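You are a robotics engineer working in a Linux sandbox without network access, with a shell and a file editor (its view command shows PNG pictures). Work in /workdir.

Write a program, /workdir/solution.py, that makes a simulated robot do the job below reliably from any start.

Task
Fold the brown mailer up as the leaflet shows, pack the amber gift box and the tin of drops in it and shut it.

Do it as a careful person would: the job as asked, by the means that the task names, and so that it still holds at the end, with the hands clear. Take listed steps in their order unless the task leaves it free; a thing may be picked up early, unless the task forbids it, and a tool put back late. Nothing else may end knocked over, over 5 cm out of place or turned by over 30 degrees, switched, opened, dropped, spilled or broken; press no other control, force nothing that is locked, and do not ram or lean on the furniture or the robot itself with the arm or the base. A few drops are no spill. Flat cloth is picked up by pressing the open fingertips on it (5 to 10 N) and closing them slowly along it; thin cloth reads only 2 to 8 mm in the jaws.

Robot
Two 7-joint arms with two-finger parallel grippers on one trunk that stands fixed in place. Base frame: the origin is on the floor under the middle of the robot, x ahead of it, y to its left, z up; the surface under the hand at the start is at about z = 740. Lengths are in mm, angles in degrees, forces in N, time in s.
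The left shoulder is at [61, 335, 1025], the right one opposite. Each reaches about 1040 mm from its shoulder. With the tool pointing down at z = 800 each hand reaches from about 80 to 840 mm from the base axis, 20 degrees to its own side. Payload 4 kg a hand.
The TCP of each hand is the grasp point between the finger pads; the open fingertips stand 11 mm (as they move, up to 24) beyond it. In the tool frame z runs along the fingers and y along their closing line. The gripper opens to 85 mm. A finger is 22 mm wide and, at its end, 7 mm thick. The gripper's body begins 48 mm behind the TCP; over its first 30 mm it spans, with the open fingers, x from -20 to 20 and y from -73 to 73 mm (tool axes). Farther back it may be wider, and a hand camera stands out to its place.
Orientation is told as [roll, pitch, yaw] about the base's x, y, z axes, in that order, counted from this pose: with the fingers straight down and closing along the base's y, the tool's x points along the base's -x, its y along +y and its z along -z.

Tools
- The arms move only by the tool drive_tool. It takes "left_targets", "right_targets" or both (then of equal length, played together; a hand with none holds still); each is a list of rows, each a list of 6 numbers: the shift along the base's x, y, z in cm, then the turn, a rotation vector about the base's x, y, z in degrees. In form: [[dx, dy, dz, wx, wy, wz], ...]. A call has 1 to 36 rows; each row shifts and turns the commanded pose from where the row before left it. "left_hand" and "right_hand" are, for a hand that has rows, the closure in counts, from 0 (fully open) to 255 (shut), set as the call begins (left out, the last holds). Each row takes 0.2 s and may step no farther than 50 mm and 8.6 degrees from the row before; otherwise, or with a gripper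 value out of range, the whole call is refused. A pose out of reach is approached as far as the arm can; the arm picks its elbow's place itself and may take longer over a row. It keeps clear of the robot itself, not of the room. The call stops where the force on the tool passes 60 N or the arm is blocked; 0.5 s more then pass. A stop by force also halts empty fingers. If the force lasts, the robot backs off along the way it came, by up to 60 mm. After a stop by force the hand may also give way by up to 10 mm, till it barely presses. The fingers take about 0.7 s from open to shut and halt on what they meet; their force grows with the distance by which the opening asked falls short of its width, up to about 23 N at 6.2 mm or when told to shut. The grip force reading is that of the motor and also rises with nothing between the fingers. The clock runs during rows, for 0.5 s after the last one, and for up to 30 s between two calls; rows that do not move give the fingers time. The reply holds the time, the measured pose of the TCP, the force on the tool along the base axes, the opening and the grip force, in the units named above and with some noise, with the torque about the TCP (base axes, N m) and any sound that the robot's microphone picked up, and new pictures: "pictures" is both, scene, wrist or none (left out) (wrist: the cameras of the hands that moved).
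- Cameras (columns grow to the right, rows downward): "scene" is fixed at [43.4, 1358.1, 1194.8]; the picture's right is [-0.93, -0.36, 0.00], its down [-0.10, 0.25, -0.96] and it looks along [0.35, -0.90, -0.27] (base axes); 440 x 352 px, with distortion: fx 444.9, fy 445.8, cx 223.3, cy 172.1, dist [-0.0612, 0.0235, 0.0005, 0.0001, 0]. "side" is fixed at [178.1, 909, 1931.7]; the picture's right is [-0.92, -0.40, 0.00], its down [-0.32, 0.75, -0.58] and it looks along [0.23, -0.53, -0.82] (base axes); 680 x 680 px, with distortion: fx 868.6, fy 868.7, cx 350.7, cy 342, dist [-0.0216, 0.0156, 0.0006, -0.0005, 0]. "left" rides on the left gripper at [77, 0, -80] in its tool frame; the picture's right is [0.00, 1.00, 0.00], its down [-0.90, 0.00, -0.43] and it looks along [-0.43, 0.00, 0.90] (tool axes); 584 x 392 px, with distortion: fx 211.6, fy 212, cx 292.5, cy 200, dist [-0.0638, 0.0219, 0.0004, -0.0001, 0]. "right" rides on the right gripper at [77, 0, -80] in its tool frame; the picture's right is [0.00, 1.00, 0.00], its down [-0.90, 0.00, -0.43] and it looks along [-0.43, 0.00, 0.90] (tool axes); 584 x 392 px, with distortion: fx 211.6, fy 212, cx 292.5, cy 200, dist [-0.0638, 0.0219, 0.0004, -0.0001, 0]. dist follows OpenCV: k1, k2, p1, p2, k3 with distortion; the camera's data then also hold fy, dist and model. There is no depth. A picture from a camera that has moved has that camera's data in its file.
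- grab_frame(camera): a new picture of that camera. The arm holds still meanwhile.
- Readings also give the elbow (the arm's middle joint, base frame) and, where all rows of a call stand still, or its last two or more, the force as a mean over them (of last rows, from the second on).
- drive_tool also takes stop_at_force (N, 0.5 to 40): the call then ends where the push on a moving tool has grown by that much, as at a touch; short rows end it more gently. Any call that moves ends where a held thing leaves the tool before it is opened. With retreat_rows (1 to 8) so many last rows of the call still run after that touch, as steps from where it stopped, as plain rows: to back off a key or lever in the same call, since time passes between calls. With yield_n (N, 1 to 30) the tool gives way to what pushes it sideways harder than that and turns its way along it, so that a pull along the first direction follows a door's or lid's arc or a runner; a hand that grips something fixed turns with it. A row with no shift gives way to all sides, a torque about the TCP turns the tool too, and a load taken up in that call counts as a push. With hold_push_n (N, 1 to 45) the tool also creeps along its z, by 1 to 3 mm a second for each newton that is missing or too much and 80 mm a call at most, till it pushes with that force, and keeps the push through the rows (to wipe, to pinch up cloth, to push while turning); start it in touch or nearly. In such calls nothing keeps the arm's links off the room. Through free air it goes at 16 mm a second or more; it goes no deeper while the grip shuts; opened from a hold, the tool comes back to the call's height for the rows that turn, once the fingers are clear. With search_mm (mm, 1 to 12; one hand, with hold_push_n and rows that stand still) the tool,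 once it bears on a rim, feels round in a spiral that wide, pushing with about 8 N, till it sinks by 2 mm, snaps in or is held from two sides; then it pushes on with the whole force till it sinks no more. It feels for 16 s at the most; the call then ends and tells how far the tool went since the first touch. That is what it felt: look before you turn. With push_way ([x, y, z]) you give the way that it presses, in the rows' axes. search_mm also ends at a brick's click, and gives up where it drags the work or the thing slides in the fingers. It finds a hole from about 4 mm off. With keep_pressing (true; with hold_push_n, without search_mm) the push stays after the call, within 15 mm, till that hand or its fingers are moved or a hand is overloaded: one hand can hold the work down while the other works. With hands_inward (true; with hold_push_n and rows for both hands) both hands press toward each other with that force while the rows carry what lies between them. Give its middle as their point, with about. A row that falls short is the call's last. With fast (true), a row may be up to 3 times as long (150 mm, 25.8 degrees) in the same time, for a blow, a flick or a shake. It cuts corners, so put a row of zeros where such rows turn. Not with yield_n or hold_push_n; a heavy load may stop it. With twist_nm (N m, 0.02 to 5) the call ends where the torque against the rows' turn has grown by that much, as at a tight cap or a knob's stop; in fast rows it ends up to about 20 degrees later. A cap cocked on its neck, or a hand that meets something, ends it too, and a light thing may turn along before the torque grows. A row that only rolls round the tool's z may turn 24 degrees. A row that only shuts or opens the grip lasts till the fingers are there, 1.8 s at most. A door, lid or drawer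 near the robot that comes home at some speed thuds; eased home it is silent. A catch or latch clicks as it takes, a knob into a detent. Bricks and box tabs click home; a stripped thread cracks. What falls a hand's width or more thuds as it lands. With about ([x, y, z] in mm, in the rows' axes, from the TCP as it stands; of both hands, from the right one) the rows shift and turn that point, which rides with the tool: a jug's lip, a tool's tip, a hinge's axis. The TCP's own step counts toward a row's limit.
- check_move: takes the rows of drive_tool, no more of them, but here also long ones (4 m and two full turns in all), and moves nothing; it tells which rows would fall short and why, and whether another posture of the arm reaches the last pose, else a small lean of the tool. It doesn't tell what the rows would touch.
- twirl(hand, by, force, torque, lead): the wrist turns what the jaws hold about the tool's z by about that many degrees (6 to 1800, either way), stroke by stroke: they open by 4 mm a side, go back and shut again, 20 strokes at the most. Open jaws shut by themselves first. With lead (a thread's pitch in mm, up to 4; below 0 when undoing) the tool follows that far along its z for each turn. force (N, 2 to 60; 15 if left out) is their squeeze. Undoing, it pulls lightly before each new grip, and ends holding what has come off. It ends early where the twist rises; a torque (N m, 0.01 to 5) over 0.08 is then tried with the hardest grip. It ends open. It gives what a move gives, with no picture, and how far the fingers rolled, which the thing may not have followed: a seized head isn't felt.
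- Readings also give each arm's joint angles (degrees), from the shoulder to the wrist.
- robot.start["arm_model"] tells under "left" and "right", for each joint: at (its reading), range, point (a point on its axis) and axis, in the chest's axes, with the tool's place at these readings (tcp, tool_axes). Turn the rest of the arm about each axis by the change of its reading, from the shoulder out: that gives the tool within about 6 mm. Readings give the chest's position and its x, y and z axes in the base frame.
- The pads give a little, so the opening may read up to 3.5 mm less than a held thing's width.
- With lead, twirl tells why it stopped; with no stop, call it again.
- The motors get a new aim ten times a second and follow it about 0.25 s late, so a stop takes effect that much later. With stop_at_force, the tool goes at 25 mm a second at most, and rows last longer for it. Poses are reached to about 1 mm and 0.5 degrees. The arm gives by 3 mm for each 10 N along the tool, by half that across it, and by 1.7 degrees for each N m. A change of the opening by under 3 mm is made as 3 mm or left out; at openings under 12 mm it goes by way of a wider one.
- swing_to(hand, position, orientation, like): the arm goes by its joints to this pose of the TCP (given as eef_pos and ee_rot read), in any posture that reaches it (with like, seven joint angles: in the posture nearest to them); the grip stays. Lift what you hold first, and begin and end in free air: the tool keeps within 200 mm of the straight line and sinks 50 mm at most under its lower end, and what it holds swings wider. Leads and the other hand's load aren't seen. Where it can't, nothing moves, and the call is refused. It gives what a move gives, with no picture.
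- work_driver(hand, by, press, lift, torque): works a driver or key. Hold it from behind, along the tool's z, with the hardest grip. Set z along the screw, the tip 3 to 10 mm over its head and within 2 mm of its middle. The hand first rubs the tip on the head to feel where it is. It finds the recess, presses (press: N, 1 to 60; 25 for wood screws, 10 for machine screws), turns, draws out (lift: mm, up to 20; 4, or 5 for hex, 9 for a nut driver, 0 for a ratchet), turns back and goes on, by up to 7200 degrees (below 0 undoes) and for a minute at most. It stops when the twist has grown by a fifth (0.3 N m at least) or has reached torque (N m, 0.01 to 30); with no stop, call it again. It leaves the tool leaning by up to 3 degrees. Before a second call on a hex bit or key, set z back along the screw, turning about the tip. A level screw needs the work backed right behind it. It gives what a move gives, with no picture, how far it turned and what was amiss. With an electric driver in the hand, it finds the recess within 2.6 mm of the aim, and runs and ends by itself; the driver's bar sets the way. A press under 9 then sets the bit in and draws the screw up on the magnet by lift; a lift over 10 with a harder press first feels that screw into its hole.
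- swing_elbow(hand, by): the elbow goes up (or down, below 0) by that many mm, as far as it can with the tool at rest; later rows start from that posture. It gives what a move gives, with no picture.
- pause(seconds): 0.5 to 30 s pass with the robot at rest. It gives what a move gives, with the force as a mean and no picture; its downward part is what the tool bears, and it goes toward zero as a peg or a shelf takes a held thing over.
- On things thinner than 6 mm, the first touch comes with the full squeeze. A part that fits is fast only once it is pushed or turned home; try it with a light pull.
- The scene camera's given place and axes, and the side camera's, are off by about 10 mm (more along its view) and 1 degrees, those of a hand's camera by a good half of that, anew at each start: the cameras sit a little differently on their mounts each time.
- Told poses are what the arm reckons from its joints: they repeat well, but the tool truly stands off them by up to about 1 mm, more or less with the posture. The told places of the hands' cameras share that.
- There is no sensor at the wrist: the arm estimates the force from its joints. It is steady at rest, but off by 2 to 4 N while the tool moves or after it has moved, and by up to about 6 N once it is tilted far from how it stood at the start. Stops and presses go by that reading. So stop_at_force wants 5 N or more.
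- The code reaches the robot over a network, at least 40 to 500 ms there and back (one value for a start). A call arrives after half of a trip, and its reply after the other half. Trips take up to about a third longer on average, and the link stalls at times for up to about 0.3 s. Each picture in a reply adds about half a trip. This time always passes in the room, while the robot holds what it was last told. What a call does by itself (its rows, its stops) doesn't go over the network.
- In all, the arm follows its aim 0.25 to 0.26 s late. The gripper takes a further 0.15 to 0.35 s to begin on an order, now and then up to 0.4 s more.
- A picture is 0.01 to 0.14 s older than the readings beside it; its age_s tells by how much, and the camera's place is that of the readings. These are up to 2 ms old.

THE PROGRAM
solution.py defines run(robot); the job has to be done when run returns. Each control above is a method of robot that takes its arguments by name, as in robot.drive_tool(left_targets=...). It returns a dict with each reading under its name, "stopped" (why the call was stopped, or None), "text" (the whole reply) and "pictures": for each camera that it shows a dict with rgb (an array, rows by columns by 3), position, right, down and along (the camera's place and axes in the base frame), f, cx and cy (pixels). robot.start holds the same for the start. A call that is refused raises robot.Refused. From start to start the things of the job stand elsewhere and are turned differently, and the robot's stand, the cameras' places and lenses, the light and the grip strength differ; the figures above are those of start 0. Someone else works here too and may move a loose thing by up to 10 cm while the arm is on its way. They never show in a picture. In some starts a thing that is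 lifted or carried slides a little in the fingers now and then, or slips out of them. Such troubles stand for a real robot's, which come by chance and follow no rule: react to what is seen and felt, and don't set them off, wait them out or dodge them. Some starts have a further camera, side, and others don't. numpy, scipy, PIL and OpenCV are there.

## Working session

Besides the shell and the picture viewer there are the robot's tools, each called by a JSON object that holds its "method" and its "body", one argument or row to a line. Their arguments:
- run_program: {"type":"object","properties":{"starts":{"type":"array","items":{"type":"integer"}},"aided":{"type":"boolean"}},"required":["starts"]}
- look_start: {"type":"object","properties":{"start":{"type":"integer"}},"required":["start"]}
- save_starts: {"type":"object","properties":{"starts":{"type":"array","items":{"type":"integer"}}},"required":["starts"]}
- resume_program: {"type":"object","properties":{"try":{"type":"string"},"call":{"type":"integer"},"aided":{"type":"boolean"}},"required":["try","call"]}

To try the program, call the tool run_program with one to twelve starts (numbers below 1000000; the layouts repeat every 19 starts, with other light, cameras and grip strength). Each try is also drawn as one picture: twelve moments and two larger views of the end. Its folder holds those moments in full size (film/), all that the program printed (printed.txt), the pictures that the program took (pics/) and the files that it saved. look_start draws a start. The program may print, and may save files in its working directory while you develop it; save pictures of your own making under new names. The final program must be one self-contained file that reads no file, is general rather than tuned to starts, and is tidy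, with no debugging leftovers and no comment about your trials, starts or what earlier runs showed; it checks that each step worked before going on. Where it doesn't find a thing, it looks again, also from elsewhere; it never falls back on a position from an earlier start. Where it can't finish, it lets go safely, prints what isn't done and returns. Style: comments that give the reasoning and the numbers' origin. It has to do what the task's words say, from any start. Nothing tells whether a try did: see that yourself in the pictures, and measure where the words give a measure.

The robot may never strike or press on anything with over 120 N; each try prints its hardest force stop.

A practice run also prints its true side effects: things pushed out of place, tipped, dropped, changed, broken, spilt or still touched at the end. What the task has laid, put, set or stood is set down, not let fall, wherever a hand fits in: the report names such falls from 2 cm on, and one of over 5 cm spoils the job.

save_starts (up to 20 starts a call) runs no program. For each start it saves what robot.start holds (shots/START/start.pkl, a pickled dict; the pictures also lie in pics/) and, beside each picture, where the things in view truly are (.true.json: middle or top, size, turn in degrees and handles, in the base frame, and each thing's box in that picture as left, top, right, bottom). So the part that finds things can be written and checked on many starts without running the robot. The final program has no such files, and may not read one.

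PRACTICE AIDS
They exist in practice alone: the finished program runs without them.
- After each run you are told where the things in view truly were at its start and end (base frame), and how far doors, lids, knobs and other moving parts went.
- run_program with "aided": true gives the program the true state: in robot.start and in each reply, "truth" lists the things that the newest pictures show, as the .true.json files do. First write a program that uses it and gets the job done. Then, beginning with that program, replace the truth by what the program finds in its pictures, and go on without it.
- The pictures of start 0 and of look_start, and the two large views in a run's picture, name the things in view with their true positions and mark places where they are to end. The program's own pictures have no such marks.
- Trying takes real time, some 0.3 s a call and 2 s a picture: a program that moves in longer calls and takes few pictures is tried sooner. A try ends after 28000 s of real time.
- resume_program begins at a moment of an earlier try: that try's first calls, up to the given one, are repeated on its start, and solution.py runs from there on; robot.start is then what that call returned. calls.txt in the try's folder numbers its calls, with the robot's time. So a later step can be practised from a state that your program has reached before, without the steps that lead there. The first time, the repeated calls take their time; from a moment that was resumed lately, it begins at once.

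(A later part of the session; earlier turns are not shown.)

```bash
        """Open what is spread or holds card, and draw each hand back the way that its fingers point."""
        self.arms.carrying = False
        for h in (-self.holder, self.holder):
            try:
                width = self.arms.opening(h)
                if width > 1:
                    self.arms.set_jaws(h, min(OPEN, width + 25))
                self.arms.move({h: [drawn_back(self.arms.aim[h], 90)]}, step=15)
                self.arms.sync(h)
            except (Failed, self.robot.Refused) as trouble:
                print('while letting go:', trouble)

    # ---- looking

    def take_views(self, pictures):
        self.views = [View(pictures[NAME[h]], self.mounts[h]) for h in NAME if NAME[h] in pictures]
        return [view.confine(self.room) for view in self.views] if self.room else self.views

    def locate(self, views, doubtful=()):
        """Update the mailer from views, searching wider each time. doubtful: panels that may stand
        anywhere. Panels that lie on the table or are locked keep their fold and fix the place."""
        loose = ['lid', 'tuck', ('wing', LEFT), ('wing', RIGHT)] if self.mailer.fold['back'] or doubtful else []
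        if len(self.latched) < 2:
            for wall in ('front', 'back'):
                if self.mailer.fold[wall] or wall in doubtful:
                    loose += [wall] + [(wall + ' ear', h) for h in NAME if h not in self.latched]
        loose += [panel for panel in doubtful if panel not in loose]
        for area in (None, (40, 8, range(-12, 13, 4)), (150, 15, range(-45, 46, 9))):
            mailer = search(views, self.mailer, *area) if area else self.mailer
            if doubtful:
                mailer = fit(views, mailer, loose)[0]
                for panel in doubtful:
                    mailer.fold[panel] = scan(views, mailer, panel, range(0, 101, 5))
            mailer, agreement = fit(views, mailer, loose)
            if agreement > 0.7:
                self.mailer = mailer
                return True
        return False

    def look(self, *doubtful):
        """Find the mailer from beside both its ends, over the top of its wings; failing that, from higher."""
        for side, ahead, height, spin in ((200, 0, 260, 20), (230, -50, 340, 50), (170, 30, 380, 20)):
            x = np.clip(self.mailer.x + ahead, 380, 560)
            y = max(self.mailer.y, self.room.right + 500)
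            poses = {h: leaning((x, y - h * side, TABLE + height), -h * spin, 0) for h in NAME}
            self.arms.move({h: [raised(self.arms.aim[h], max(0, TABLE + 200 - self.arms.aim[h][2])), poses[h]] for h in NAME},
                           fast=True, pictures='wrist')
            self.arms.sync(*NAME)
            if self.locate(self.take_views(self.arms.reply['pictures']), doubtful):
                return
        raise Failed('the mailer was not recognised')

    def glance(self, h, *doubtful):
        """Update the mailer from one hand's camera, wherever that hand stands."""
        return self.locate(self.take_views(self.robot.grab_frame(camera=NAME[h])['pictures']), doubtful)

    def survey(self):
        """Find the blank, the table's free part and the items. Each camera sees the blank from three
        headings, which tells the errors of its mount apart from the blank's place."""
        stations = ((420, 200, 1010, 170, -10), (540, 230, 1010, 95, -20), (430, 230, 1080, 20, 0))
        views = []
        for lift in (0, 60):
            poses = [{h: leaning((x, -h * y, z + lift), -h * spin, lean) for h in NAME} for x, y, z, spin, lean in stations]
            # One arm may have to get out of the other's way first.
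            waiting = [LEFT, RIGHT]
            for attempt in range(4):
                try:
                    if waiting:
                        self.arms.swing(waiting[0], poses[0][waiting[0]], -5)
                        waiting.pop(0)
                except Failed:
                    waiting.reverse()
            for pose in poses:
                self.arms.move({h: [pose[h]] for h in NAME}, {LEFT: OPEN, RIGHT: OPEN}, fast=True, pictures='wrist')
                views += self.take_views(self.arms.reply['pictures'])
            views = views[-6:]
            mailer = search(views, Mailer(460, 0), 300, 25, range(0, 360, 12))
            mailer = search(views, mailer, 24, 8, range(-9, 10, 3))
            mailer, agreement = fit(views, mailer, mounts=list(self.mounts.values()))
            if agreement > 0.85:
                break
        else:
            raise Failed('the blank was not found')
        self.mailer, self.room = mailer, Room(views, mailer)
        self.arms.windbreak = self.room.right
        # The y at which the work is done: the right arm needs 715 mm between it and the windbreak.
        self.lane = float(np.clip(self.room.right + 715, 0, 190))
        for item in (GIFT_BOX, TIN):
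            self.spot(item, views)

    def spot(self, item, views, near=None):
        """Note where an item stands on the table: anywhere, or within 140 mm of near."""
        room = self.room
        box = (room.near, room.far, room.right, room.left)
        if near is not None:
            box = (near[0] - 140, near[0] + 140, near[1] - 140, near[1] + 140)
        place = item.find(views, box, lambda x, y: room.holds(x, y, 10))
        if place is not None:
            self.places[item] = place
        return place is not None

    def until(self, what, done, act, *doubtful, tries=3):
        """Act and look until a step is done."""
        for _ in range(tries):
            if done():
                return
            try:
                act()
            except Failed as trouble:
                print('%s: %s' % (what, trouble))
                self.let_go()
            self.look(*doubtful)
        if not done():
            raise Failed(what + ' did not work')

    def fold_until(self, what, panel, angle, act, tries=3):
        self.until(what, lambda: self.mailer.fold[panel] >= angle, act, panel, tries=tries)

    # ---- the items

    def grasp_pose(self, item, x, y, yaw, height):
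        """Jaws across an item that is height over the table, their tips 7 mm over its foot. The lean
        keeps the hand clear of the upright lid when it sets the item down."""
        return leaning((x, y, TABLE + height + 7 + tip_reach(item.width)), yaw, 12)

    def over_item(self, item, height):
        h, (x, y, turn) = item.hand, self.places[item]
        # The tin is taken with the camera away from the windbreak; the gift box across its width.
        spin = 90 if item.is_round else (-h * turn + 5) % 180 - 5
        return self.grasp_pose(item, x, y, -h * spin, height)

    def seek(self, item):
        """Find an item on the table: in the last views, from over its last place, or along its side."""
        h, room = item.hand, self.room
        if self.spot(item, self.views, self.places.get(item)):
            return
        stations = [self.places[item][:2]] if item in self.places else []
        stations += [(x, self.lane - h * side) for side in (300, 480) for x in (380, 560)]
        for x, y in stations:
            pose = leaning((np.clip(x, 330, 600), np.clip(y, room.right + 220, 640), TABLE + 300), -h * 90, -15)
            self.arms.move({h: [raised(self.arms.aim[h], pose[2] - self.arms.aim[h][2])]}, fast=True)
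            self.arms.swing(h, pose, 10)
            if self.spot(item, self.take_views(self.robot.grab_frame(camera=NAME[h])['pictures'])):
                return
        raise Failed('the %s was not found' % item.name)

    def pick(self, item):
        h, arms = item.hand, self.arms
        self.holder = -h
        self.seek(item)
        high = self.over_item(item, 170)
        arms.move({h: [vec(*(0.4 * arms.aim[h][:2] + 0.6 * high[:2]), TABLE + 260, *arms.aim[h][3:])]}, {h: OPEN}, fast=True)
        arms.swing(h, high, 15)
        # Someone may move it meanwhile: close in until a look from just over it finds it where expected.
        for height in (150, 60, 60, 60):
            expected = self.places[item]
            arms.move({h: [self.over_item(item, height)]}, pictures='wrist')
            if not self.spot(item, self.take_views(arms.reply['pictures']), expected):
                raise Failed('the %s is no longer there' % item.name)
            if height < 100 and np.linalg.norm((self.places[item] - expected)[:2]) < 8:
                break
        arms.move({h: [self.over_item(item, 32)]})
        arms.move({h: [self.over_item(item, 0)]}, stop_at_force=12)
        # 5 mm short of its width: a firm hold that does not crush, and a reading that tells it is there.
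        arms.set_jaws(h, item.width - 5, 5)
        self.check_held(item)
        arms.carrying = True

    def check_held(self, item):
        if not -3.5 < self.arms.opening(item.hand) - item.width < 4:
            raise Failed('the jaws read %.1f mm on the %s' % (self.arms.opening(item.hand), item.name))

    def set_down(self, item, pose):
        h, arms = item.hand, self.arms
        arms.move({h: [raised(pose, 8)]})
        self.check_held(item)
        arms.move({h: [raised(pose, -1)]}, step=5)
        arms.carrying = False
        arms.set_jaws(h, item.width + 9, 4)
        arms.move({h: [raised(pose, 90)]})

    def is_clear(self, x, y, route, margin=0):
        """Whether an item there is out of the way of the hands, which reach 340 mm to each side at
        table height, and of the mailer along its route."""
        rims = np.vstack([mailer.rims()[0][::3, :2] for mailer in route])
        return abs(y - self.lane) > 400 + margin and np.linalg.norm(rims - (x, y), axis=1).min() > 70 + margin

    def make_room(self, route):
        """Stand the items aside where they are in the way."""
        room = self.room
        for item in (GIFT_BOX, TIN):
            if item in self.places:
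                self.spot(item, self.views, self.places[item])
            spots = [(x, self.lane - item.hand * side) for x in range(340, 601, 65) for side in range(430, 700, 40)]
            spots = [p for p in spots if room.holds(*p, 110) and self.is_clear(*p, route, 20)]

            def done():
                return not spots or item in self.places and self.is_clear(*self.places[item][:2], route)

            def stand_aside():
                self.pick(item)
                x, y = min(spots, key=lambda p: np.linalg.norm(p - self.places[item][:2]))
                pose = self.grasp_pose(item, x, y, self.arms.aim[item.hand][5], 0)
                self.arms.move({item.hand: [raised(self.arms.aim[item.hand], 15), raised(pose, 15)]})
                self.set_down(item, pose)
                self.places[item][:2] = x, y

            self.until('standing the %s aside' % item.name, done, stand_aside, tries=4)

    def inside(self, item):
        """Where the last views show an item in the mailer: (a, v, turn against its length), or None."""
        m, h = self.mailer, item.hand

        def local(x, y):
            u, v = rot(0, 0, 90 - m.turn)[:2, :2] @ np.array([np.ravel(x) - m.x, np.ravel(y) - m.y])
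            return u.reshape(np.shape(x)), v.reshape(np.shape(x))

        def on_floor(x, y):
            u, v = local(x, y)
            return (np.abs(u) < 80) & (np.abs(v) < 45)

        place = item.find(self.views, (m.x - 60, m.x + 60, m.y - 90, m.y + 90), on_floor, floor=3)
        if place is not None:
            u, v = local(*place[:2])
            return vec(h * u, v, place[2] - m.turn)

    def pack(self, item):
        """Carry an item in, low until the side wall so that a slip does no harm, and see that it lies
        clear of where the wings and the tuck go. One that slipped inside is slid to its place."""
        h, arms = item.hand, self.arms

        def held_at(a, v, height):
            return self.grasp_pose(item, *self.mailer.at(h, a, v, 0)[:2], self.mailer.turn, height)

        def carry_in():
            self.pick(item)
            a, v = item.place
            arms.move({h: [raised(arms.aim[h], 15), held_at(200, -15, 15), held_at(165, -15, 90), held_at(a, v - 12, 90),
                           held_at(a, v, 60)]})
            self.set_down(item, held_at(a, v, 3))

        def slide(a, v):
            lean = np.clip(-a / 4, -18, 18), np.clip(-v / 2.5 - 8, -22, 8)
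            arms.move({h: [self.pose(h, a, -10, 130, *lean)]}, {h: SHUT})
            arms.move({h: [self.pose(h, a, v, 45, *lean), self.pose(h, a, v, item.height - 1, *lean)]}, step=12)
            arms.move({h: [self.pose(h, *item.place, item.height - 1, *lean)]}, step=8)
            arms.rise(h, 90)

        for _ in range(5):
            found = None
            try:
                if item in self.packed:
                    arms.move({h: [raised(arms.aim[h], max(0, TABLE + 130 - arms.aim[h][2])), held_at(30, -20, 130)]},
                              {h: OPEN}, pictures='wrist')
                    self.take_views(arms.reply['pictures'])
                    found = self.inside(item)
                    if found is not None:
                        a, v, turn = found
                        half = (27, 27) if item.is_round else np.abs(rot(0, 0, turn)[:2, :2]) @ (25, 37.5)
                        if abs(a) + half[0] < 92 and v - half[1] > -48:
                            return self.look()
                        slide(a, v)
                        continue
                    self.look()
                # From here on it may be inside, even if it slips on the way.
                self.packed.add(item)
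                carry_in()
            except Failed as trouble:
                print('packing the %s: %s' % (item.name, trouble))
                self.let_go()
                self.look()
        raise Failed('packing the %s did not work' % item.name)

    # ---- bringing the mailer square

    def route(self, x):
        """Places of the mailer on its way to x in the lane, square to the robot. While it turns it
        is kept on the table and, before that, off the leaflet's stand."""
        m, route = self.mailer, []
        change = vec(x - m.x, self.lane - m.y, wrap(-m.turn))
        # About 20 mm a row; a degree moves the pressing fingers by 3.7 mm.
        for part in span(0, 1, 20 / max(20, np.linalg.norm(change[:2]), 3.7 * abs(change[2]))):
            place = m.moved(*vec(m.x, m.y, m.turn) + part * change)
            xs = place.rims()[0][:, 0]
            place.x += min(max(0, self.room.near - xs.min()), self.room.far - 15 - xs.max())
            route.append(place)
        return route

    def drag(self, x):
        """Slide the mailer by two shut hands pressed on flat panels, by up to 65 degrees at a time."""
        m, arms, room = self.mailer, self.arms, self.room
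        route = [m] + [place for place in self.route(x) if abs(place.turn - m.turn) < 65]
        spots = [(-212, 0), (212, 0)]
        if m.fold['back'] < 3:
            spots += [(-135, -95), (135, -95), (-125, 205), (125, 205), (0, 290), (0, -95)]
        tracks = [np.array([place.at(RIGHT, u, v, 0) for place in route]) for u, v in spots]

        def merit(left, right):
            """The hands should stay well apart, over the table, within reach and off the windbreak."""
            both = np.vstack([left, right])
            excess = (both[:, 0].max() - 660, room.near + 30 - both[:, 0].min(), room.right + 200 - both[:, 1].min())
            return (left - right)[:, 1].min() - 4 * np.maximum(excess, 0).sum()

        tracks = dict(zip(NAME, max(((p, q) for p in tracks for q in tracks), key=lambda pair: merit(*pair))))

        def over(h, point, z):
            return leaning(point + (0, 0, z + SHUT_TIP[2]), -h * 50, 0)

        arms.move({h: [over(h, tracks[h][0], 130), over(h, tracks[h][0], 50)] for h in NAME}, {LEFT: SHUT, RIGHT: SHUT}, fast=True)
        arms.move({h: [over(h, tracks[h][0], 12)] for h in NAME})
        # 5 mm below the card's face gives about 8 N. The card lags the fingers by about 10 mm.
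        arms.move({h: [over(h, tracks[h][0], -2)] for h in NAME}, step=8)
        ends = {h: track[-1] + 10 * unit(track[-1] - track[-2]) for h, track in tracks.items()}
        arms.move({h: [over(h, point, -2) for point in (*tracks[h][1:], ends[h])] for h in NAME})
        arms.move({h: [over(h, ends[h], 40)] for h in NAME})
        self.mailer = route[-1]

    def square_up(self, x):
        def done():
            m, goal = self.mailer, self.route(x)[-1]
            return np.hypot(m.x - goal.x, m.y - goal.y) < 16 and abs(m.turn) < 4

        self.until('bringing the mailer square', done, lambda: self.drag(x), tries=8)

    # ---- back and front walls

    def lid_gap(self):
        """How high the lid stands over the table where a finger is to go under it."""
        return 215 * sin(min(90, self.mailer.fold['back'])) + 148 * sin(self.mailer.fold['lid'])

    def lift_lid(self):
        """No finger gets under flat card. But one pushed sideways against the wing's edge takes it up
        by friction, and the bent creases then leave the lid standing off the table."""
        arms = self.arms

        def at_edge(fold, bite, z=-1):
            r = 180 - 0.95 * bite
            return self.pose(LEFT, 132 - 0.32 * bite, HALF_WIDTH + r * cos(fold), r * sin(fold) + z, spin=19, tip=(11, 0, 24))

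        self.hold_down(RIGHT, -10, 0, 12, 30, meanwhile={LEFT: [at_edge(0, -7, 60)]})
        for bite in (7, 7, 9, 5, 11, 8, 13, 6):
            if self.lid_gap() > 14:
                return
            arms.move({LEFT: [at_edge(0, -7, 30)]}, {LEFT: SHUT})
            arms.move({LEFT: [at_edge(0, -7)]}, step=15)
            arms.move({LEFT: [at_edge(0, bite)]})
            arms.move({LEFT: [at_edge(4, bite), at_edge(10, bite + 1)] + [at_edge(f, bite + 2) for f in (18, 26, 34, 42)]})
            arms.move({LEFT: [at_edge(34, bite + 1), at_edge(26, bite), at_edge(20, 4), at_edge(16, 0), at_edge(14, -10),
                              self.pose(LEFT, 190, 230, 90, spin=19), self.pose(LEFT, 200, 120, 170, spin=19)]})
            self.glance(LEFT, 'back')
        if self.lid_gap() <= 14:
            raise Failed('the lid did not come off the table')

    def fold_back_wall(self):
        """Raise the lid with the back wall, then crease the wall to about 150, which leaves it near 90."""
        arms = self.arms

        def under_lid(fold, a=66, r=215):
            # The hand leans far outward, so that it passes under the lid from the side; at first the
            # card lies on the flank of its fingers, 30 mm over their lowest corner.
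            off = HALF_BOARD + 11 * sin(fold) + (30 if fold < 90 else -5.4) * cos(fold)
            return self.pose(LEFT, a, HALF_WIDTH + r * cos(fold) + off * sin(fold),
                             max(6, HALF_BOARD + r * sin(fold) - off * cos(fold)), 50 - 0.6 * max(0, fold - 90))

        def on_wall(fold, r):
            return self.behind_wall(LEFT, 40, 1, fold, r, 10, 12)

        self.lift_lid()
        self.travel(LEFT, 240, 220, 130, SHUT)
        arms.swing(LEFT, self.pose(LEFT, 200, 285, 110, 50), 35)
        arms.move({LEFT: [self.pose(LEFT, 125, 285, 50, 50), under_lid(0, 110)]})
        arms.move({LEFT: [under_lid(0)]}, step=15)
        arms.move({LEFT: [under_lid(f) for f in (*span(0, 80), *span(80, 20, 13))]})
        # The crease is broken now, so the right hand can hold from the side flap, out of the lid's way.
        arms.rise(RIGHT, 50)
        self.hold_down(RIGHT, 205, 0, 14, 35, high=45)
        arms.move({LEFT: [under_lid(f) for f in span(20, 143)]})
        # The lid lies on the base by now and would only bend: push on the wall itself, and give the
        # crease time to set.
        arms.move({LEFT: [on_wall(138, 190), on_wall(133, 100)] + [on_wall(f, 55) for f in (130, 140, 150, 160)]})
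        arms.wait(7)
        arms.move({LEFT: [on_wall(145, 55), on_wall(130, 55), on_wall(133, 100), on_wall(138, 190), under_lid(135)]
                   + [under_lid(f) for f in span(135, 76, 12)] + [under_lid(74, 190), self.pose(LEFT, 260, 60, 150, 15, spin=20)]})
        arms.rise(RIGHT, 60)
        self.mailer.fold.update({'back': 89, 'lid': 6, ('back ear', LEFT): -15, ('back ear', RIGHT): -15})

    def fold_front_wall(self):
        """Pushing the upright lid back rocks the mailer on its back crease and lifts the front wall's
        edge for the left fingers. They crease it to about 145, which leaves it near 85."""
        arms = self.arms

        def on_lid_face(fold):
            v = HALF_WIDTH + 175 * cos(fold) - HALF_BOARD * sin(fold)
            return self.pose(RIGHT, 20, v, HALF_BOARD * (1 + cos(fold)) + 175 * sin(fold), 15, min(-10, 60 - fold), tip=(-11, 0, 24))

        def on_wall(fold):
            out, back = np.interp(fold, [32, 80], [8, 20]), np.interp(fold, [32, 80], [-33, -15])
            a = np.interp(fold, [32, 90], [28, 42])
            if fold > 100:
                return self.behind_wall(LEFT, a, -1, fold, 54, out, back)
            return self.behind_wall(LEFT, a, -1, fold, 68.6, out, back, overlap=np.interp(fold, [32, 60, 100], [22, 19, 14]))

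        forward = self.mailer.way(LEFT, 0, -1, 0)
        ready = shifted(on_wall(32), 30 * forward)
        self.holder = RIGHT
        arms.move({RIGHT: [self.pose(RIGHT, 200, -20, 200, 10, spin=10)], LEFT: [self.pose(LEFT, 120, -90, 170, 0, -10, 10)]},
                  {LEFT: SHUT, RIGHT: SHUT}, fast=True)
        arms.swing(RIGHT, self.pose(RIGHT, 150, -20, 190, 15, -15), 35)
        arms.swing(LEFT, raised(ready, 90), 40)
        if self.mailer.fold['front'] < 30:
            arms.move({RIGHT: [on_lid_face(110)] + [on_lid_face(f) for f in span(110, 52)]})
            arms.move({LEFT: [ready, on_wall(32)]})
            arms.move({RIGHT: [on_lid_face(f) for f in span(52, 96)]})
            self.hold_down(RIGHT, -8, 15, 25, 35)
            # Rocking slides the mailer back by about 14 mm and opens the back wall to about 70.
            self.mailer = self.mailer.moved(*self.mailer.at(RIGHT, 0, 14, 0)[:2], self.mailer.turn)
            self.mailer.fold.update(back=70, front=19)
            self.glance(RIGHT)
        else:
            self.hold_down(RIGHT, -8, 15, 25, 35)
            arms.move({LEFT: [ready, on_wall(32)]})
        arms.move({LEFT: [on_wall(f) for f in span(32, 156)]})
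        arms.wait(6)
        arms.move({LEFT: [on_wall(f) for f in span(156, 72, 14)] + [raised(shifted(on_wall(72), 15 * forward), 70)]})
        arms.rise(RIGHT, 80)
        self.mailer.fold.update({'front': 84, ('front ear', LEFT): -9, ('front ear', RIGHT): -9})

    # ---- ears and side walls

    def fold_ears(self, h):
        """Sweep each ear that still stands out round to 170; it springs back to nearly 90."""
        arms, outward = self.arms, self.mailer.way(h, 60, 0, 0)
        arms.move({h: [self.pose(h, 240, 0, 150, 30, spin=20)], -h: [self.pose(-h, 110, -10, 150, 15, spin=10)]},
                  {LEFT: SHUT, RIGHT: SHUT}, fast=True)
        arms.swing(h, self.pose(h, 240, 0, 130, 30, spin=20), 45)
        arms.swing(-h, self.pose(-h, 100, -10, 130, 15), 25)
        self.hold_down(-h, 35, -5, 15, 30)
        for side, ear, wall in ((1, 'back ear', 76), (-1, 'front ear', 82)):
            if self.mailer.fold[ear, h] >= 65:
                continue
            # The walls rest a little open while their ears are pushed.
            up_wall, out_of_wall = vec(0, side * cos(wall), sin(wall)), vec(0, side * sin(wall), -cos(wall))

            def on_ear(fold):
                along = cos(fold) * vec(1, 0, 0) - sin(fold) * out_of_wall
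                normal = sin(fold) * vec(1, 0, 0) + cos(fold) * out_of_wall
                point = (vec(EAR_CREASE, side * HALF_WIDTH, HALF_BOARD) + np.interp(fold, [90, 150], [24, 17]) * up_wall
                         + 46 * along + HALF_BOARD * normal)
                if side < 0:
                    lean = np.interp(fold, [0, 90, 170], [15, 28, 15]), np.interp(fold, [0, 120], [0, 3]), 0
                else:   # far outward, to pass under the lid's wing
                    lean = np.interp(fold, [60, 150], [52, 40]), np.interp(fold, [0, 130], [12, -10]), 20
                return self.pose(h, *point, *lean, normal=normal)

            start = shifted(on_ear(0), self.mailer.way(h, 0, side * 40, 0))
            arms.move({h: [shifted(raised(start, 50), outward), start]})
            arms.move({h: [on_ear(f) for f in (*span(-20, 172, 18), *span(172, 60, 28))] + [shifted(raised(on_ear(60), 50), outward)]})
            self.mailer.fold[ear, h] = 87
        arms.rise(-h, 80)

    def fold_side(self, h):
        """Raise the outer wall, roll the inner wall over the ears, and click its tabs into their slots."""
        arms, m, g = self.arms, self.mailer, -h
        outward, across = m.way(h, 1, 0, 0), m.way(RIGHT, 1, 0, 0)
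        front = 86 if self.latched else 82

        def at_flap(fold, out, spin, v):
            """The flank of the shut fingers on the free edge of the unbent flap, their tip 14 mm under it."""
            return self.pose(h, HALF_LENGTH + SIDE_FLAP * cos(fold) + HALF_BOARD * sin(fold), v,
                             HALF_BOARD * (1 - cos(fold)) + SIDE_FLAP * sin(fold), out, 0, spin, tip=(0, h * 7 * cos(spin), 10))

        def under_flap(fold):
            return at_flap(fold, 45 - 0.3 * fold, 180, -42)

        def behind_flap(fold):
            return at_flap(fold, 15 * (88 - fold) / 52, 0, -8)

        def on_front(rock=0, fold=front, z=37.5):
            pose = turned(self.pose(g, 72, -HALF_WIDTH, z, 6, 0, 90), m.at(g, 0, -HALF_WIDTH, HALF_BOARD), (90 - fold) * across)
            return turned(pose, m.at(g, 0, HALF_WIDTH, 0), -rock * across)

        def inner_finger(a, z, width):
            return self.pose(h, a, -8, z, tip=(0, h * width / 2, tip_reach(width)))

        ready = shifted(under_flap(9.5), 35 * outward)
        self.holder = g
        self.travel(h, 270, -42, 190, SHUT)
        arms.swing(h, raised(ready, 90), 0)
        self.travel(g, 110, -80, 170, 45)
        arms.swing(g, on_front(z=131), 30)
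        arms.move({g: [on_front(z=80), on_front()]}, step=25)
        self.pinch(g, 'front wall')
        # Rocked back by 18 degrees, the flap's front corner is 35 mm off the table.
        arms.move({g: [on_front(rock) for rock in (6, 12, 18)]})
        arms.move({h: [ready, under_flap(9.5)]})
        arms.move({g: [on_front(12), on_front(6), raised(on_front(), -8)]})
        arms.move({h: [under_flap(f) for f in span(10, 88)]})
        # Front and back walls must stand square, or their ears are too high for the wall top to pass.
        arms.move({g: [raised(on_front(fold=f), -6) for f in span(front, 89)]})
        clear = self.pose(h, 280, -10, 170, 35, 0, 180)
        arms.move({h: [under_flap(f) for f in span(88, 36, 13)] + [clear]})
        if not self.latched:
            def behind_lid(fold, a=88):
                return self.behind_wall(h, a, 1, fold, 160, 45, 10, 180)

            arms.move({h: [behind_lid(58, 220), behind_lid(58)] + [behind_lid(f) for f in span(58, 90.5)]})
            arms.move({h: [behind_lid(70), behind_lid(70, 220), clear]})
            m.fold.update(front=88, back=88)
        # The flap rests near 45 now. With the camera to the front the hand clears the wing.
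        arms.swing(h, raised(shifted(behind_flap(36), 25 * outward), 90), 30)
        arms.move({h: [shifted(behind_flap(36), 10 * outward)] + [behind_flap(f) for f in span(36, 88)]})
        arms.move({h: [inner_finger(118, 116, 46)]})
        arms.set_jaws(h, 46)
        # The inner finger bends the inner wall over and down, round the wall top 70 mm up, while the
        # outer one comes to stand against the outer wall (a = 110.5).
        for a, z in ((99, 112), (83, 103), (72, 85), (65, 70), (65, 54), (65, 42)):
            arms.move({h: [inner_finger(a, z, 46)]}, step=15)
        # The tabs scrape over the base, so the jaws must squeeze low down, right next to them.
        arms.move({h: [inner_finger(76.5, 35, 34)] * 3}, {h: 34})
        arms.move({h: [inner_finger(76.5, 10, 34)]}, step=10)
        arms.move({h: [inner_finger(88.5, 10, 22)] * 4}, {h: 22})
        arms.clicks = 0
        arms.move({h: [inner_finger(98.5, 10, 12)] * 5}, {h: SHUT})
        if not 7 < arms.opening(h) < 12:
            raise Failed('the jaws read %.1f mm on the three layers' % arms.opening(h))
        arms.set_jaws(h, 36)
        arms.move({h: [self.pose(h, 105, -8, 90)]})
        arms.set_jaws(h, SHUT)
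        # About 20 N on the wall top drives the two tabs down into their slots.
        for _ in range(3):
            arms.move({h: [self.pose(h, 105, -8, z) for z in (72, 58, 58, 58)]}, step=7)
            arms.move({h: [self.pose(h, 105, -8, 90)]})
            if arms.clicks >= 2:
                break
        else:
            raise Failed('the tabs did not click')
        arms.move({g: [raised(arms.aim[g], 6)] * 3}, {g: 25})
        arms.move({h: [raised(arms.aim[h], 60)], g: [raised(arms.aim[g], 100)]})
        self.latched.add(h)
        m.fold.update({(name, h): 90 for name in ('outer', 'top', 'inner', 'front ear', 'back ear')}, front=89, back=89)

    # ---- the lid

    def hold_front(self, g, push=5):
        """Pinch the front wall near hand g's end, leaning outward to leave the other hand room, and
        push it down by that many mm (2.5 N each)."""
        pose = turned(self.pose(g, 60, -HALF_WIDTH, 49, 38, 0, 90), self.mailer.at(g, 0, -HALF_WIDTH, HALF_BOARD),
                      self.mailer.way(RIGHT, 3, 0, 0))
        self.holder = g
        self.travel(g, 200, -66, 230, 30)
        self.arms.swing(g, drawn_back(pose, 90), 35)
        self.arms.move({g: [drawn_back(pose, 40), pose]}, step=25)
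        self.pinch(g, 'front wall')
        self.arms.move({g: [raised(pose, -push)]})

    def free_front(self, g, push=5):
        self.arms.move({g: [raised(self.arms.aim[g], push)] * 3}, {g: 25})
        self.arms.move({g: [drawn_back(self.arms.aim[g], 90)]})
        self.arms.sync(g)

    def place_tray(self):
        """Folding the tuck takes a level hand in front of the lid: it needs the tray 525 mm out."""
        x = min(525, self.room.far - 150)

        def slide():
            m = self.mailer
            self.hold_front(RIGHT, 0)
            pose = turned(self.arms.aim[RIGHT], m.at(RIGHT, 0, 0, 0), (0, 0, -m.turn))
            self.arms.move({RIGHT: [shifted(pose, (x - m.x, self.lane - m.y, 0))]}, step=15)
            self.mailer = m.moved(x, self.lane, 0)
            self.free_front(RIGHT, 0)

        def done():
            return abs(self.mailer.x - x) < 18 and abs(self.mailer.y - self.lane) < 25 and abs(self.mailer.turn) < 5

        self.until('placing the tray', done, slide)

    def fold_wing(self, h):
        """Pinch the wing and crease it to about 145; held there, it stays within 5 degrees of square
        and so goes in past the side wall on its own."""
        arms, begin = self.arms, max(0, self.mailer.fold['wing', h])
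        crease, flat = self.mailer.at(h, *on_lid(WING_CREASE, 0)), self.pose(h, *on_lid(WING_CREASE + 27, 72), 45, 0, 90)

        def on_wing(fold, away=0):
            return turned(drawn_back(flat, away), crease, (0, 0, -h * fold))

        self.hold_front(-h)
        self.travel(h, 230, 0, 230, 50)
        arms.swing(h, on_wing(0, 90), 20)
        arms.move({h: [on_wing(f, 90) for f in span(0, begin)] + [on_wing(begin)]})
        self.pinch(h, 'wing')
        arms.move({h: [on_wing(f) for f in span(begin, 156)]})
        arms.wait(8)
        arms.move({h: [on_wing(f) for f in span(156, 90)]})
        arms.move({h: [on_wing(90)] * 2 + [on_wing(90, 70)]}, {h: 22})
        self.mailer.fold.update({('wing', h): 86, 'lid': 0})
        self.free_front(-h)

    def crease_tuck(self):
        """Pinch the tuck from above and turn it to about 95, the lid leaning back to spare the wrist.
        It rests near 55, where a finger from above can push it on."""
        arms, m = self.arms, self.mailer
        across = m.way(RIGHT, 1, 0, 0)

        def on_tuck(fold, lid, r=32):
            pose = turned(self.pose(RIGHT, *on_lid(60, LID_WIDTH + r), spin=90), m.at(RIGHT, *on_lid(0, LID_WIDTH)), fold * across)
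            return turned(pose, m.at(RIGHT, *on_lid(0, 0)), lid * across)

        self.travel(RIGHT, 170, 0, 300, 75)
        arms.swing(RIGHT, on_tuck(0, 2, 100), 45)
        arms.move({RIGHT: [on_tuck(0, 2)]})
        self.pinch(RIGHT, 'tuck flap')
        arms.move({RIGHT: [on_tuck(100 * part, 2 - 14 * part) for part in span(0, 1, 0.09)]})
        arms.wait(5)
        arms.move({RIGHT: [on_tuck(85, -8), on_tuck(70, -4), on_tuck(55, 0)]})
        arms.move({RIGHT: [on_tuck(55, 0)] * 2 + [on_tuck(55, 0, 85)]}, {RIGHT: 30})
        m.fold['tuck'] = 54

    def on_shutting_lid(self, closing, height=0):
        return raised(self.pose(LEFT, *on_lid(25, 62, -HALF_BOARD, closing), 20, 15, 150, normal=(0, 0, 1)), height)

    def shut_lid(self):
        """Hold lid and tuck as a V between the right fingers and bring them down until the tuck is
        behind the front wall; the left hand then takes over. The tuck goes to 130 and no further:
        that is enough to clear the wall, and leaves it the spring that holds the lid shut."""
        arms, m = self.arms, self.mailer
        across = m.way(RIGHT, 1, 0, 0)

        def astride(fold, width, closing=0, tilt=0):
            """The front finger on the tuck, 42 mm from its crease, the other one behind the lid."""
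            point = on_lid(15, LID_WIDTH + 42 * cos(fold) + HALF_BOARD * sin(fold), 42 * sin(fold) - HALF_BOARD * cos(fold))
            pose = shifted(self.pose(RIGHT, *point, spin=90, tip=(0, 0, tip_reach(width))),
                           m.way(RIGHT, 0, width / 2 + np.interp(fold, [80, 110], [5, 0]), 0))
            return turned(turned(pose, m.at(RIGHT, *point), -tilt * across), m.at(RIGHT, *on_lid(0, 0)), closing * across)

        if m.fold['lid'] < 70:
            self.hold_front(LEFT)
            if m.fold['tuck'] < 35:
                self.crease_tuck()
            else:
                self.travel(RIGHT, 170, 0, 300, 60)
                arms.swing(RIGHT, raised(astride(45, 60), 70), 45)
            arms.move({RIGHT: [raised(astride(45, 60), 35)]}, {RIGHT: 60})
            arms.move({RIGHT: [astride(f, 60, np.interp(f, [45, 85, 120], [0, 3, -2])) for f in span(30, 120, 15)]})
            arms.move({RIGHT: [astride(131, 36)] * 3}, {RIGHT: 36})
            self.free_front(LEFT)
            arms.move({LEFT: [self.pose(LEFT, 220, -20, 190, 25, 0, 60)]})
            arms.move({RIGHT: [raised(astride(131, 36, c, 25 * c / 70), -3) for c in span(0, 70, 6)]})
            arms.move({LEFT: [self.on_shutting_lid(70, 70), self.on_shutting_lid(70, 10)]}, {LEFT: SHUT})
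            arms.move({LEFT: [self.on_shutting_lid(71)]})
            # The right fingers leave over the top of the front wall.
            held = arms.aim[RIGHT]
            arms.move({RIGHT: [shifted(drawn_back(held, away), m.way(RIGHT, 0, -forward, 0))
                               for away, forward in ((0, 0), (20, 0), (45, 12), (90, 20))]}, {RIGHT: 46}, step=10)
        else:
            self.travel(LEFT, 120, 0, 200, SHUT)
            arms.swing(LEFT, self.on_shutting_lid(71, 70), 20)
        arms.move({LEFT: [self.on_shutting_lid(c) for c in span(71, 90, 3)] + [self.on_shutting_lid(90, -6)]})
        arms.move({RIGHT: [self.pose(RIGHT, 170, -70, 190, 20, -15, 60)]}, fast=True)
        # Held shut, the lid's own crease sets and pushes back less.
        arms.wait(10)
        arms.move({LEFT: [raised(arms.aim[LEFT], 60)]}, step=10)
        m.fold.update({'lid': 91, 'tuck': 89, 'back': 90, ('wing', LEFT): 89, ('wing', RIGHT): 89})

    def is_shut(self):
        """Seen from low behind, the lid's front edge stands out over the front wall if it is ajar."""
        if self.mailer.fold['lid'] < 70:
            return False
        self.arms.move({LEFT: [self.pose(LEFT, 110, -10, 130, 0, 10, 170)]}, {LEFT: OPEN}, fast=True)
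        seen = self.glance(LEFT, 'lid')
        self.arms.rise(LEFT, 80)
        return seen and self.mailer.fold['lid'] > 86

    # ---- all of it

    def steps(self):
        """The job in the leaflet's order, as (what, action)."""
        def lay_out():
            # Flat, the blank reaches 326 mm behind its middle, and a vertical hand about 700 mm out.
            x = min(440, self.room.far - 350)
            self.make_room([self.mailer] + self.route(x))
            self.square_up(x)

        def front_and_back():
            self.fold_until('folding the back wall', 'back', 72, self.fold_back_wall)
            # With the lid up, the hands need 250 mm behind the middle, and room in front of it.
            self.square_up(min(500, self.room.far - 250))
            self.make_room([self.mailer])
            self.fold_until('folding the front wall', 'front', 70, self.fold_front_wall)

        def ears():
            for h in NAME:
                pair = [('back ear', h), ('front ear', h)]
                self.until('folding the %s ears' % NAME[h], lambda: min(self.mailer.fold[ear] for ear in pair) >= 65,
                           lambda: self.fold_ears(h), *pair)

        def sides():
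            for h in NAME:
                self.make_room([self.mailer])
                self.until('folding the %s side' % NAME[h], lambda: h in self.latched, lambda: self.fold_side(h))
            self.place_tray()

        def wings():
            for h in NAME:
                self.fold_until('folding the %s wing' % NAME[h], ('wing', h), 76, lambda: self.fold_wing(h))

        return [('finding the blank', self.survey), ('laying it square', lay_out),
                ('front and back walls', front_and_back), ('ears', ears), ('side walls', sides),
                ('packing the gift box', lambda: self.pack(GIFT_BOX)), ('packing the tin', lambda: self.pack(TIN)),
                ('wings', wings),
                ('shutting the lid', lambda: self.until('shutting the lid', self.is_shut, self.shut_lid, 'lid', 'tuck'))]


def run(robot):
    job = Job(robot)
    steps = job.steps()
    for number, (what, action) in enumerate(steps):
        try:
            action()
        except (Failed, robot.Refused) as trouble:
            job.let_go()
            print('Stopped: %s. Not done: %s.' % (trouble, '; '.join(name for name, _ in steps[number:])))
            return
    print('The mailer is folded, packed and shut.')
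E
cat p1.py p2.py p3.py > prog.py; python3 -m py_compile prog.py; wc prog.py; cd ../sim; sed -n 84,108p rep.py | cut -c1-210; sed -n 126,215p rep.py | cut -c1-230
```

```text
 1337  8623 68709 prog.py
        if np.linalg.norm(s.p-p)>4: s.worst=(-99,'far')
        s.worst=min(s.worst,(m[i],'j%d=%.0f'%(i+1,d[i]))); s.ymin=min(s.ymin,s.P[3][1],s.P[5][1])
    def set(s,q,p,R): s.q=np.radians(q); s.ik(p,R,False)
    def links(s): return [(s.P[1],s.P[3],60),(s.P[3],s.P[5],50),(s.P[5],s.P[5]+(s.p-s.P[5])*.55,46)]
def armgap(A,B): return min(segd(a,b,c,d)-r-t for a,b,r in A.links() for c,d,t in B.links())
class Refused(Exception): pass
def qopen(w):
    """knuckle angle for an opening w (mm)"""
    return np.arctan2(37.6,43)-np.arcsin(np.clip((w/2+7.7-12.7)/57.12,-1,1))
class Robot:
    Refused=Refused; strict=True; mute=(); kin=False; agap=999; wall=-700
    def __init__(s,pose=(430,0,-90),angles={},seed=0,ik=True,soft=1.,slope=.54,**kw):
        s.m=m=build(**kw); s.d=d=mujoco.MjData(m); s.useik=ik; s.slope=slope
        st=pickle.load(open('/workdir/shots/5/start.pkl','rb')); s.am=st['arm_model']; s.arm={h:Arm(s.am[h],-1 if h=='left' else 1) for h in('left','right')}
        s.names=[n for n in PAN if n!='base']; s.jid=np.array([m.joint(n).id for n in s.names]); s.qa=m.jnt_qposadr[s.jid]
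        s.L=np.array([PAN[n][4] for n in s.names])/211*soft; s.top=np.full(16,11.); s.rest=np.zeros(16); s.latch={'left':0,'right':0}
        q=d.joint('base').qpos; q[:3]=[pose[0]/1e3,pose[1]/1e3,.7415]; q[3:]=Rot.from_euler('z',pose[2],degrees=True).as_quat(scalar_first=True)
        s.cr=np.zeros(16); m.dof_frictionloss[m.jnt_dofadr[s.jid]]=.03*s.L; m.dof_solimp[m.jnt_dofadr[s.jid]]=[.9999,.9999,.001,.5,2]; m.dof_solref[m.jnt_dofadr[s.jid]]=[.003,1]
        for n,a in angles.items():
            i=s.names.index({v:k for k,v in SH.items()}[n]); now,top=a; d.qpos[s.qa[i]]=np.radians(now); s.top[i]=top; s.cr[i]=top>100 and n in('F','B'); s.rest[i]=max(0,(slope+.105*s.cr[i])*(top-11)-9)
        s.cmd={};s.grip={'left':0,'right':0}; s.gnow={'left':0.,'right':0.}; s.F={}; s.hist=[]; s.touch={}; s.frames=[]; s.warn=[]
        for h in s.arm:
            a=s.arm[h]; s.cmd[h]=(a.tcp.copy(),rpy(0,0,0)); q=d.joint(h).qpos; q[:3]=a.tcp/1e3; q[3:]=Rot.from_matrix(rpy(0,0,0)).as_quat(scalar_first=True)
            k=m.joint(h).dofadr[0]; m.dof_damping[k:k+3]=150; m.dof_damping[k+3:k+6]=2; a.ik(*s.cmd[h])
        s.aim=dict(s.cmd); s.gname=[m.geom(i).name for i in range(m.ngeom)]; s.bid={h:m.body(h).id for h in s.arm}
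            s.F[h]=-(F-150*s.d.joint(h).qvel[:3]); s.gnow[h]+=np.clip(s.grip[h]-s.gnow[h],-1.5,1.5)
            s.d.ctrl[i]=qopen(85.2-s.gnow[h]/3-(6 if s.gnow[h]>254 else 0))
        s.crease(); mujoco.mj_step(s.m,s.d,4)
    def contacts(s):
        f=np.zeros(6); acc={}
        for i,(a,b) in enumerate(s.d.contact.geom):
            mujoco.mj_contactForce(s.m,s.d,i,f); k=tuple(sorted((SH.get(s.gname[a],s.gname[a]),SH.get(s.gname[b],s.gname[b])))); acc[k]=acc.get(k,0)+f[0]
        for k,v in acc.items():
            if v>.15 and ('table' not in k or ':' in k[0]+k[1]): s.touch[k]=max(s.touch.get(k,0),v)
    def run(s,t):
        if s.kin: return
        for i in range(int(t/.004)):
            s.tick()
            if i%25==24: s.contacts()
    def gap(s):
        L=[i for i,n in enumerate(s.gname) if n[:2]=='L:']; R=[i for i,n in enumerate(s.gname) if n[:2]=='R:']; x=s.d.geom_xpos; rb=s.m.geom_rbound
        D=np.linalg.norm(x[L][:,None]-x[R][None],axis=2)-rb[L][:,None]-rb[R][None]; best=(.03,'')
        for i,j in zip(*np.where(D<.03)):
            g=mujoco.mj_geomDistance(s.m,s.d,L[i],R[j],.03,None)
            if g<best[0]: best=(g,s.gname[L[i]]+'/'+s.gname[R[j]])
        return best
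    def drive_tool(s,left_targets=None,right_targets=None,left_hand=None,right_hand=None,stop_at_force=None,pictures=None,**k):
        rows={h:np.array(r,float) for h,r in(('left',left_targets),('right',right_targets)) if r is not None}
        n=len(next(iter(rows.values()))); s.sound=None; text=''; stop=None; near=(.03,'')
        if n>36 or any(len(r)!=n or np.linalg.norm(r[:,:3],axis=1).max()>5.001*(3 if k.get('fast') else 1) or np.linalg.norm(r[:,3:],axis=1).max()>8.601*(3 if k.get('fast') else 1) for r in rows.values()): raise Refused('rows')
        for h,g in(('left',left_hand),('right',right_hand)):
            if g is not None and h in rows: s.grip[h]=g
        F0={h:s.F[h].copy() for h in rows}
        for i in range(n):
            N=50
            if stop_at_force: N=max(50,int(max(np.linalg.norm(r[i,:3]) for r in rows.values())*10/25/.004))
            new={h:(s.cmd[h][0]+r[i,:3]*10,Rot.from_rotvec(r[i,3:],degrees=True).as_matrix()@s.cmd[h][1]) for h,r in rows.items()}
            if s.useik:
                for h in rows:
                    if np.abs(rows[h][i]).max()>0: s.arm[h].ik(*new[h])
                s.agap=min(s.agap,armgap(*s.arm.values()))
            if s.kin:
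                s.cmd.update(new); s.aim.update(new); s.d.time+=.2; continue
            dR={h:Rot.from_rotvec(r[i,3:]/N,degrees=True).as_matrix() for h,r in rows.items()}
            for j in range(N):
                for h,r in rows.items(): s.aim[h]=(s.aim[h][0]+r[i,:3]*10/N,dR[h]@s.aim[h][1])
                s.tick()
                if j%25==24: s.contacts()
                for h in rows:
                    if np.linalg.norm(s.F[h])>60: stop='force over 60 N'
                    if stop_at_force and j>10 and np.linalg.norm(s.F[h]-F0[h])>stop_at_force: stop='touch'
                if stop: break
            s.cmd=dict(s.aim); near=min(near,s.gap())
            if stop: break
        if s.kin: return s.reply(None)
        if k.get('hold_push_n'):
            for h in rows:
                w=np.array(k['push_way'],float) if 'push_way' in k else s.aim[h][1][:,2]
                for j in range(400):
                    e=k['hold_push_n']+s.F[h]@w; s.aim[h]=(s.aim[h][0]+w*np.clip(e*2,-30,30)*.004,s.aim[h][1]); s.tick()
            s.cmd=dict(s.aim)
        s.run(.5)
        if stop and stop!='touch' and s.strict: print(s.notes()); s.snap('STOP'); s.sheet(); raise SystemExit(stop)
        if near[0]<.02: s.warn.append('NEAR %.0fmm %s'%(near[0]*1e3,near[1]))
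        return s.reply(stop,text)
    def place(s,h,p,R,grip=None):
        """teleport a hand (for setting up a trial)"""
        a=s.arm[h]; p0,Q0=s.cmd[h]
        s.cmd[h]=s.aim[h]=(np.array(p,float),R); q=s.d.joint(h).qpos; q[:3]=np.array(p)/1e3; q[3:]=Rot.from_matrix(R).as_quat(scalar_first=True)
        if grip is not None: s.grip[h]=grip
        mujoco.mj_forward(s.m,s.d)
    def pause(s,seconds): s.sound=None; s.run(seconds); return s.reply(None)
    def truth(s):
        d=s.d; b=d.body('base'); R=b.xmat.reshape(3,3)
        T=[{'name':'brown mailer','centre':list(b.xpos*1e3),'yaw':round(np.degrees(np.arctan2(R[1,0],R[0,0])),1),'tilt':round(np.degrees(np.arccos(min(1,R[2,2]))))}]
        for n,a in zip(s.names,s.qa): T.append({'name':'brown mailer '+n,'pivot':list(d.body(n).xpos*1e3),'now':round(np.degrees(d.qpos[a]),1)})
        for n,k in(('amber gift box','gift'),('tin of drops','tin')):
            R=d.body(k).xmat.reshape(3,3); T.append({'name':n,'centre':list(d.body(k).xpos*1e3),'yaw':np.degrees(np.arctan2(R[1,0],R[0,0]))})
        return T
    def reply(s,stop,text=''):
        o={'stopped':stop,'text':text+(' sound: click' if getattr(s,'sound',None) else ''),'time_s':s.d.time,'pictures':{},'truth':s.truth()}
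        for h in s.arm:
            p,R=s.tool(h); q=s.d.joint(h[0].upper()+'pa').qpos[0]
            o[h+'_eef_pos']=list(p); o[h+'_ee_rot']=list(Rot.from_matrix(R@R0).as_euler('xyz',degrees=True)); o[h+'_contact_force']=list(s.F[h]); o[h+'_ft_torque']=[0,0,0]
            o[h+'_grip_width']=2*(57.12*np.sin(np.arctan2(37.6,43)-q)+5); o[h+'_grip_force']=0; o[h+'_joint angles']=list(np.degrees(s.arm[h].q))
        return o
    def notes(s):
        t=' '.join('%s~%s:%.0f'%(*k,v) for k,v in s.touch.items() if not(k[1] in('base','Ri') and 'pad' in k[0] or k[0]=='F' and 'pad' in k[1] and v>15)); w=[s.warn[len(s.warn)//2]+' x%d'%len(s.warn)] if s.warn else []; s.touch={}
        for h,a in s.arm.items():
            if a.worst[0]<6: w.append('%s %s sw%.0f..%.0f'%(h[0],a.worst[1],min(a.sw),max(a.sw)))
            if a.ymin<s.wall+90: w.append('wall %.0f'%(a.ymin-s.wall))
            if a.sw and min(a.sw)<-25: w.append('%s inward %.0f'%(h[0],min(a.sw)))
            a.reset()
        if s.agap<15: w.append('arms %.0f'%s.agap)
        s.agap=999
```

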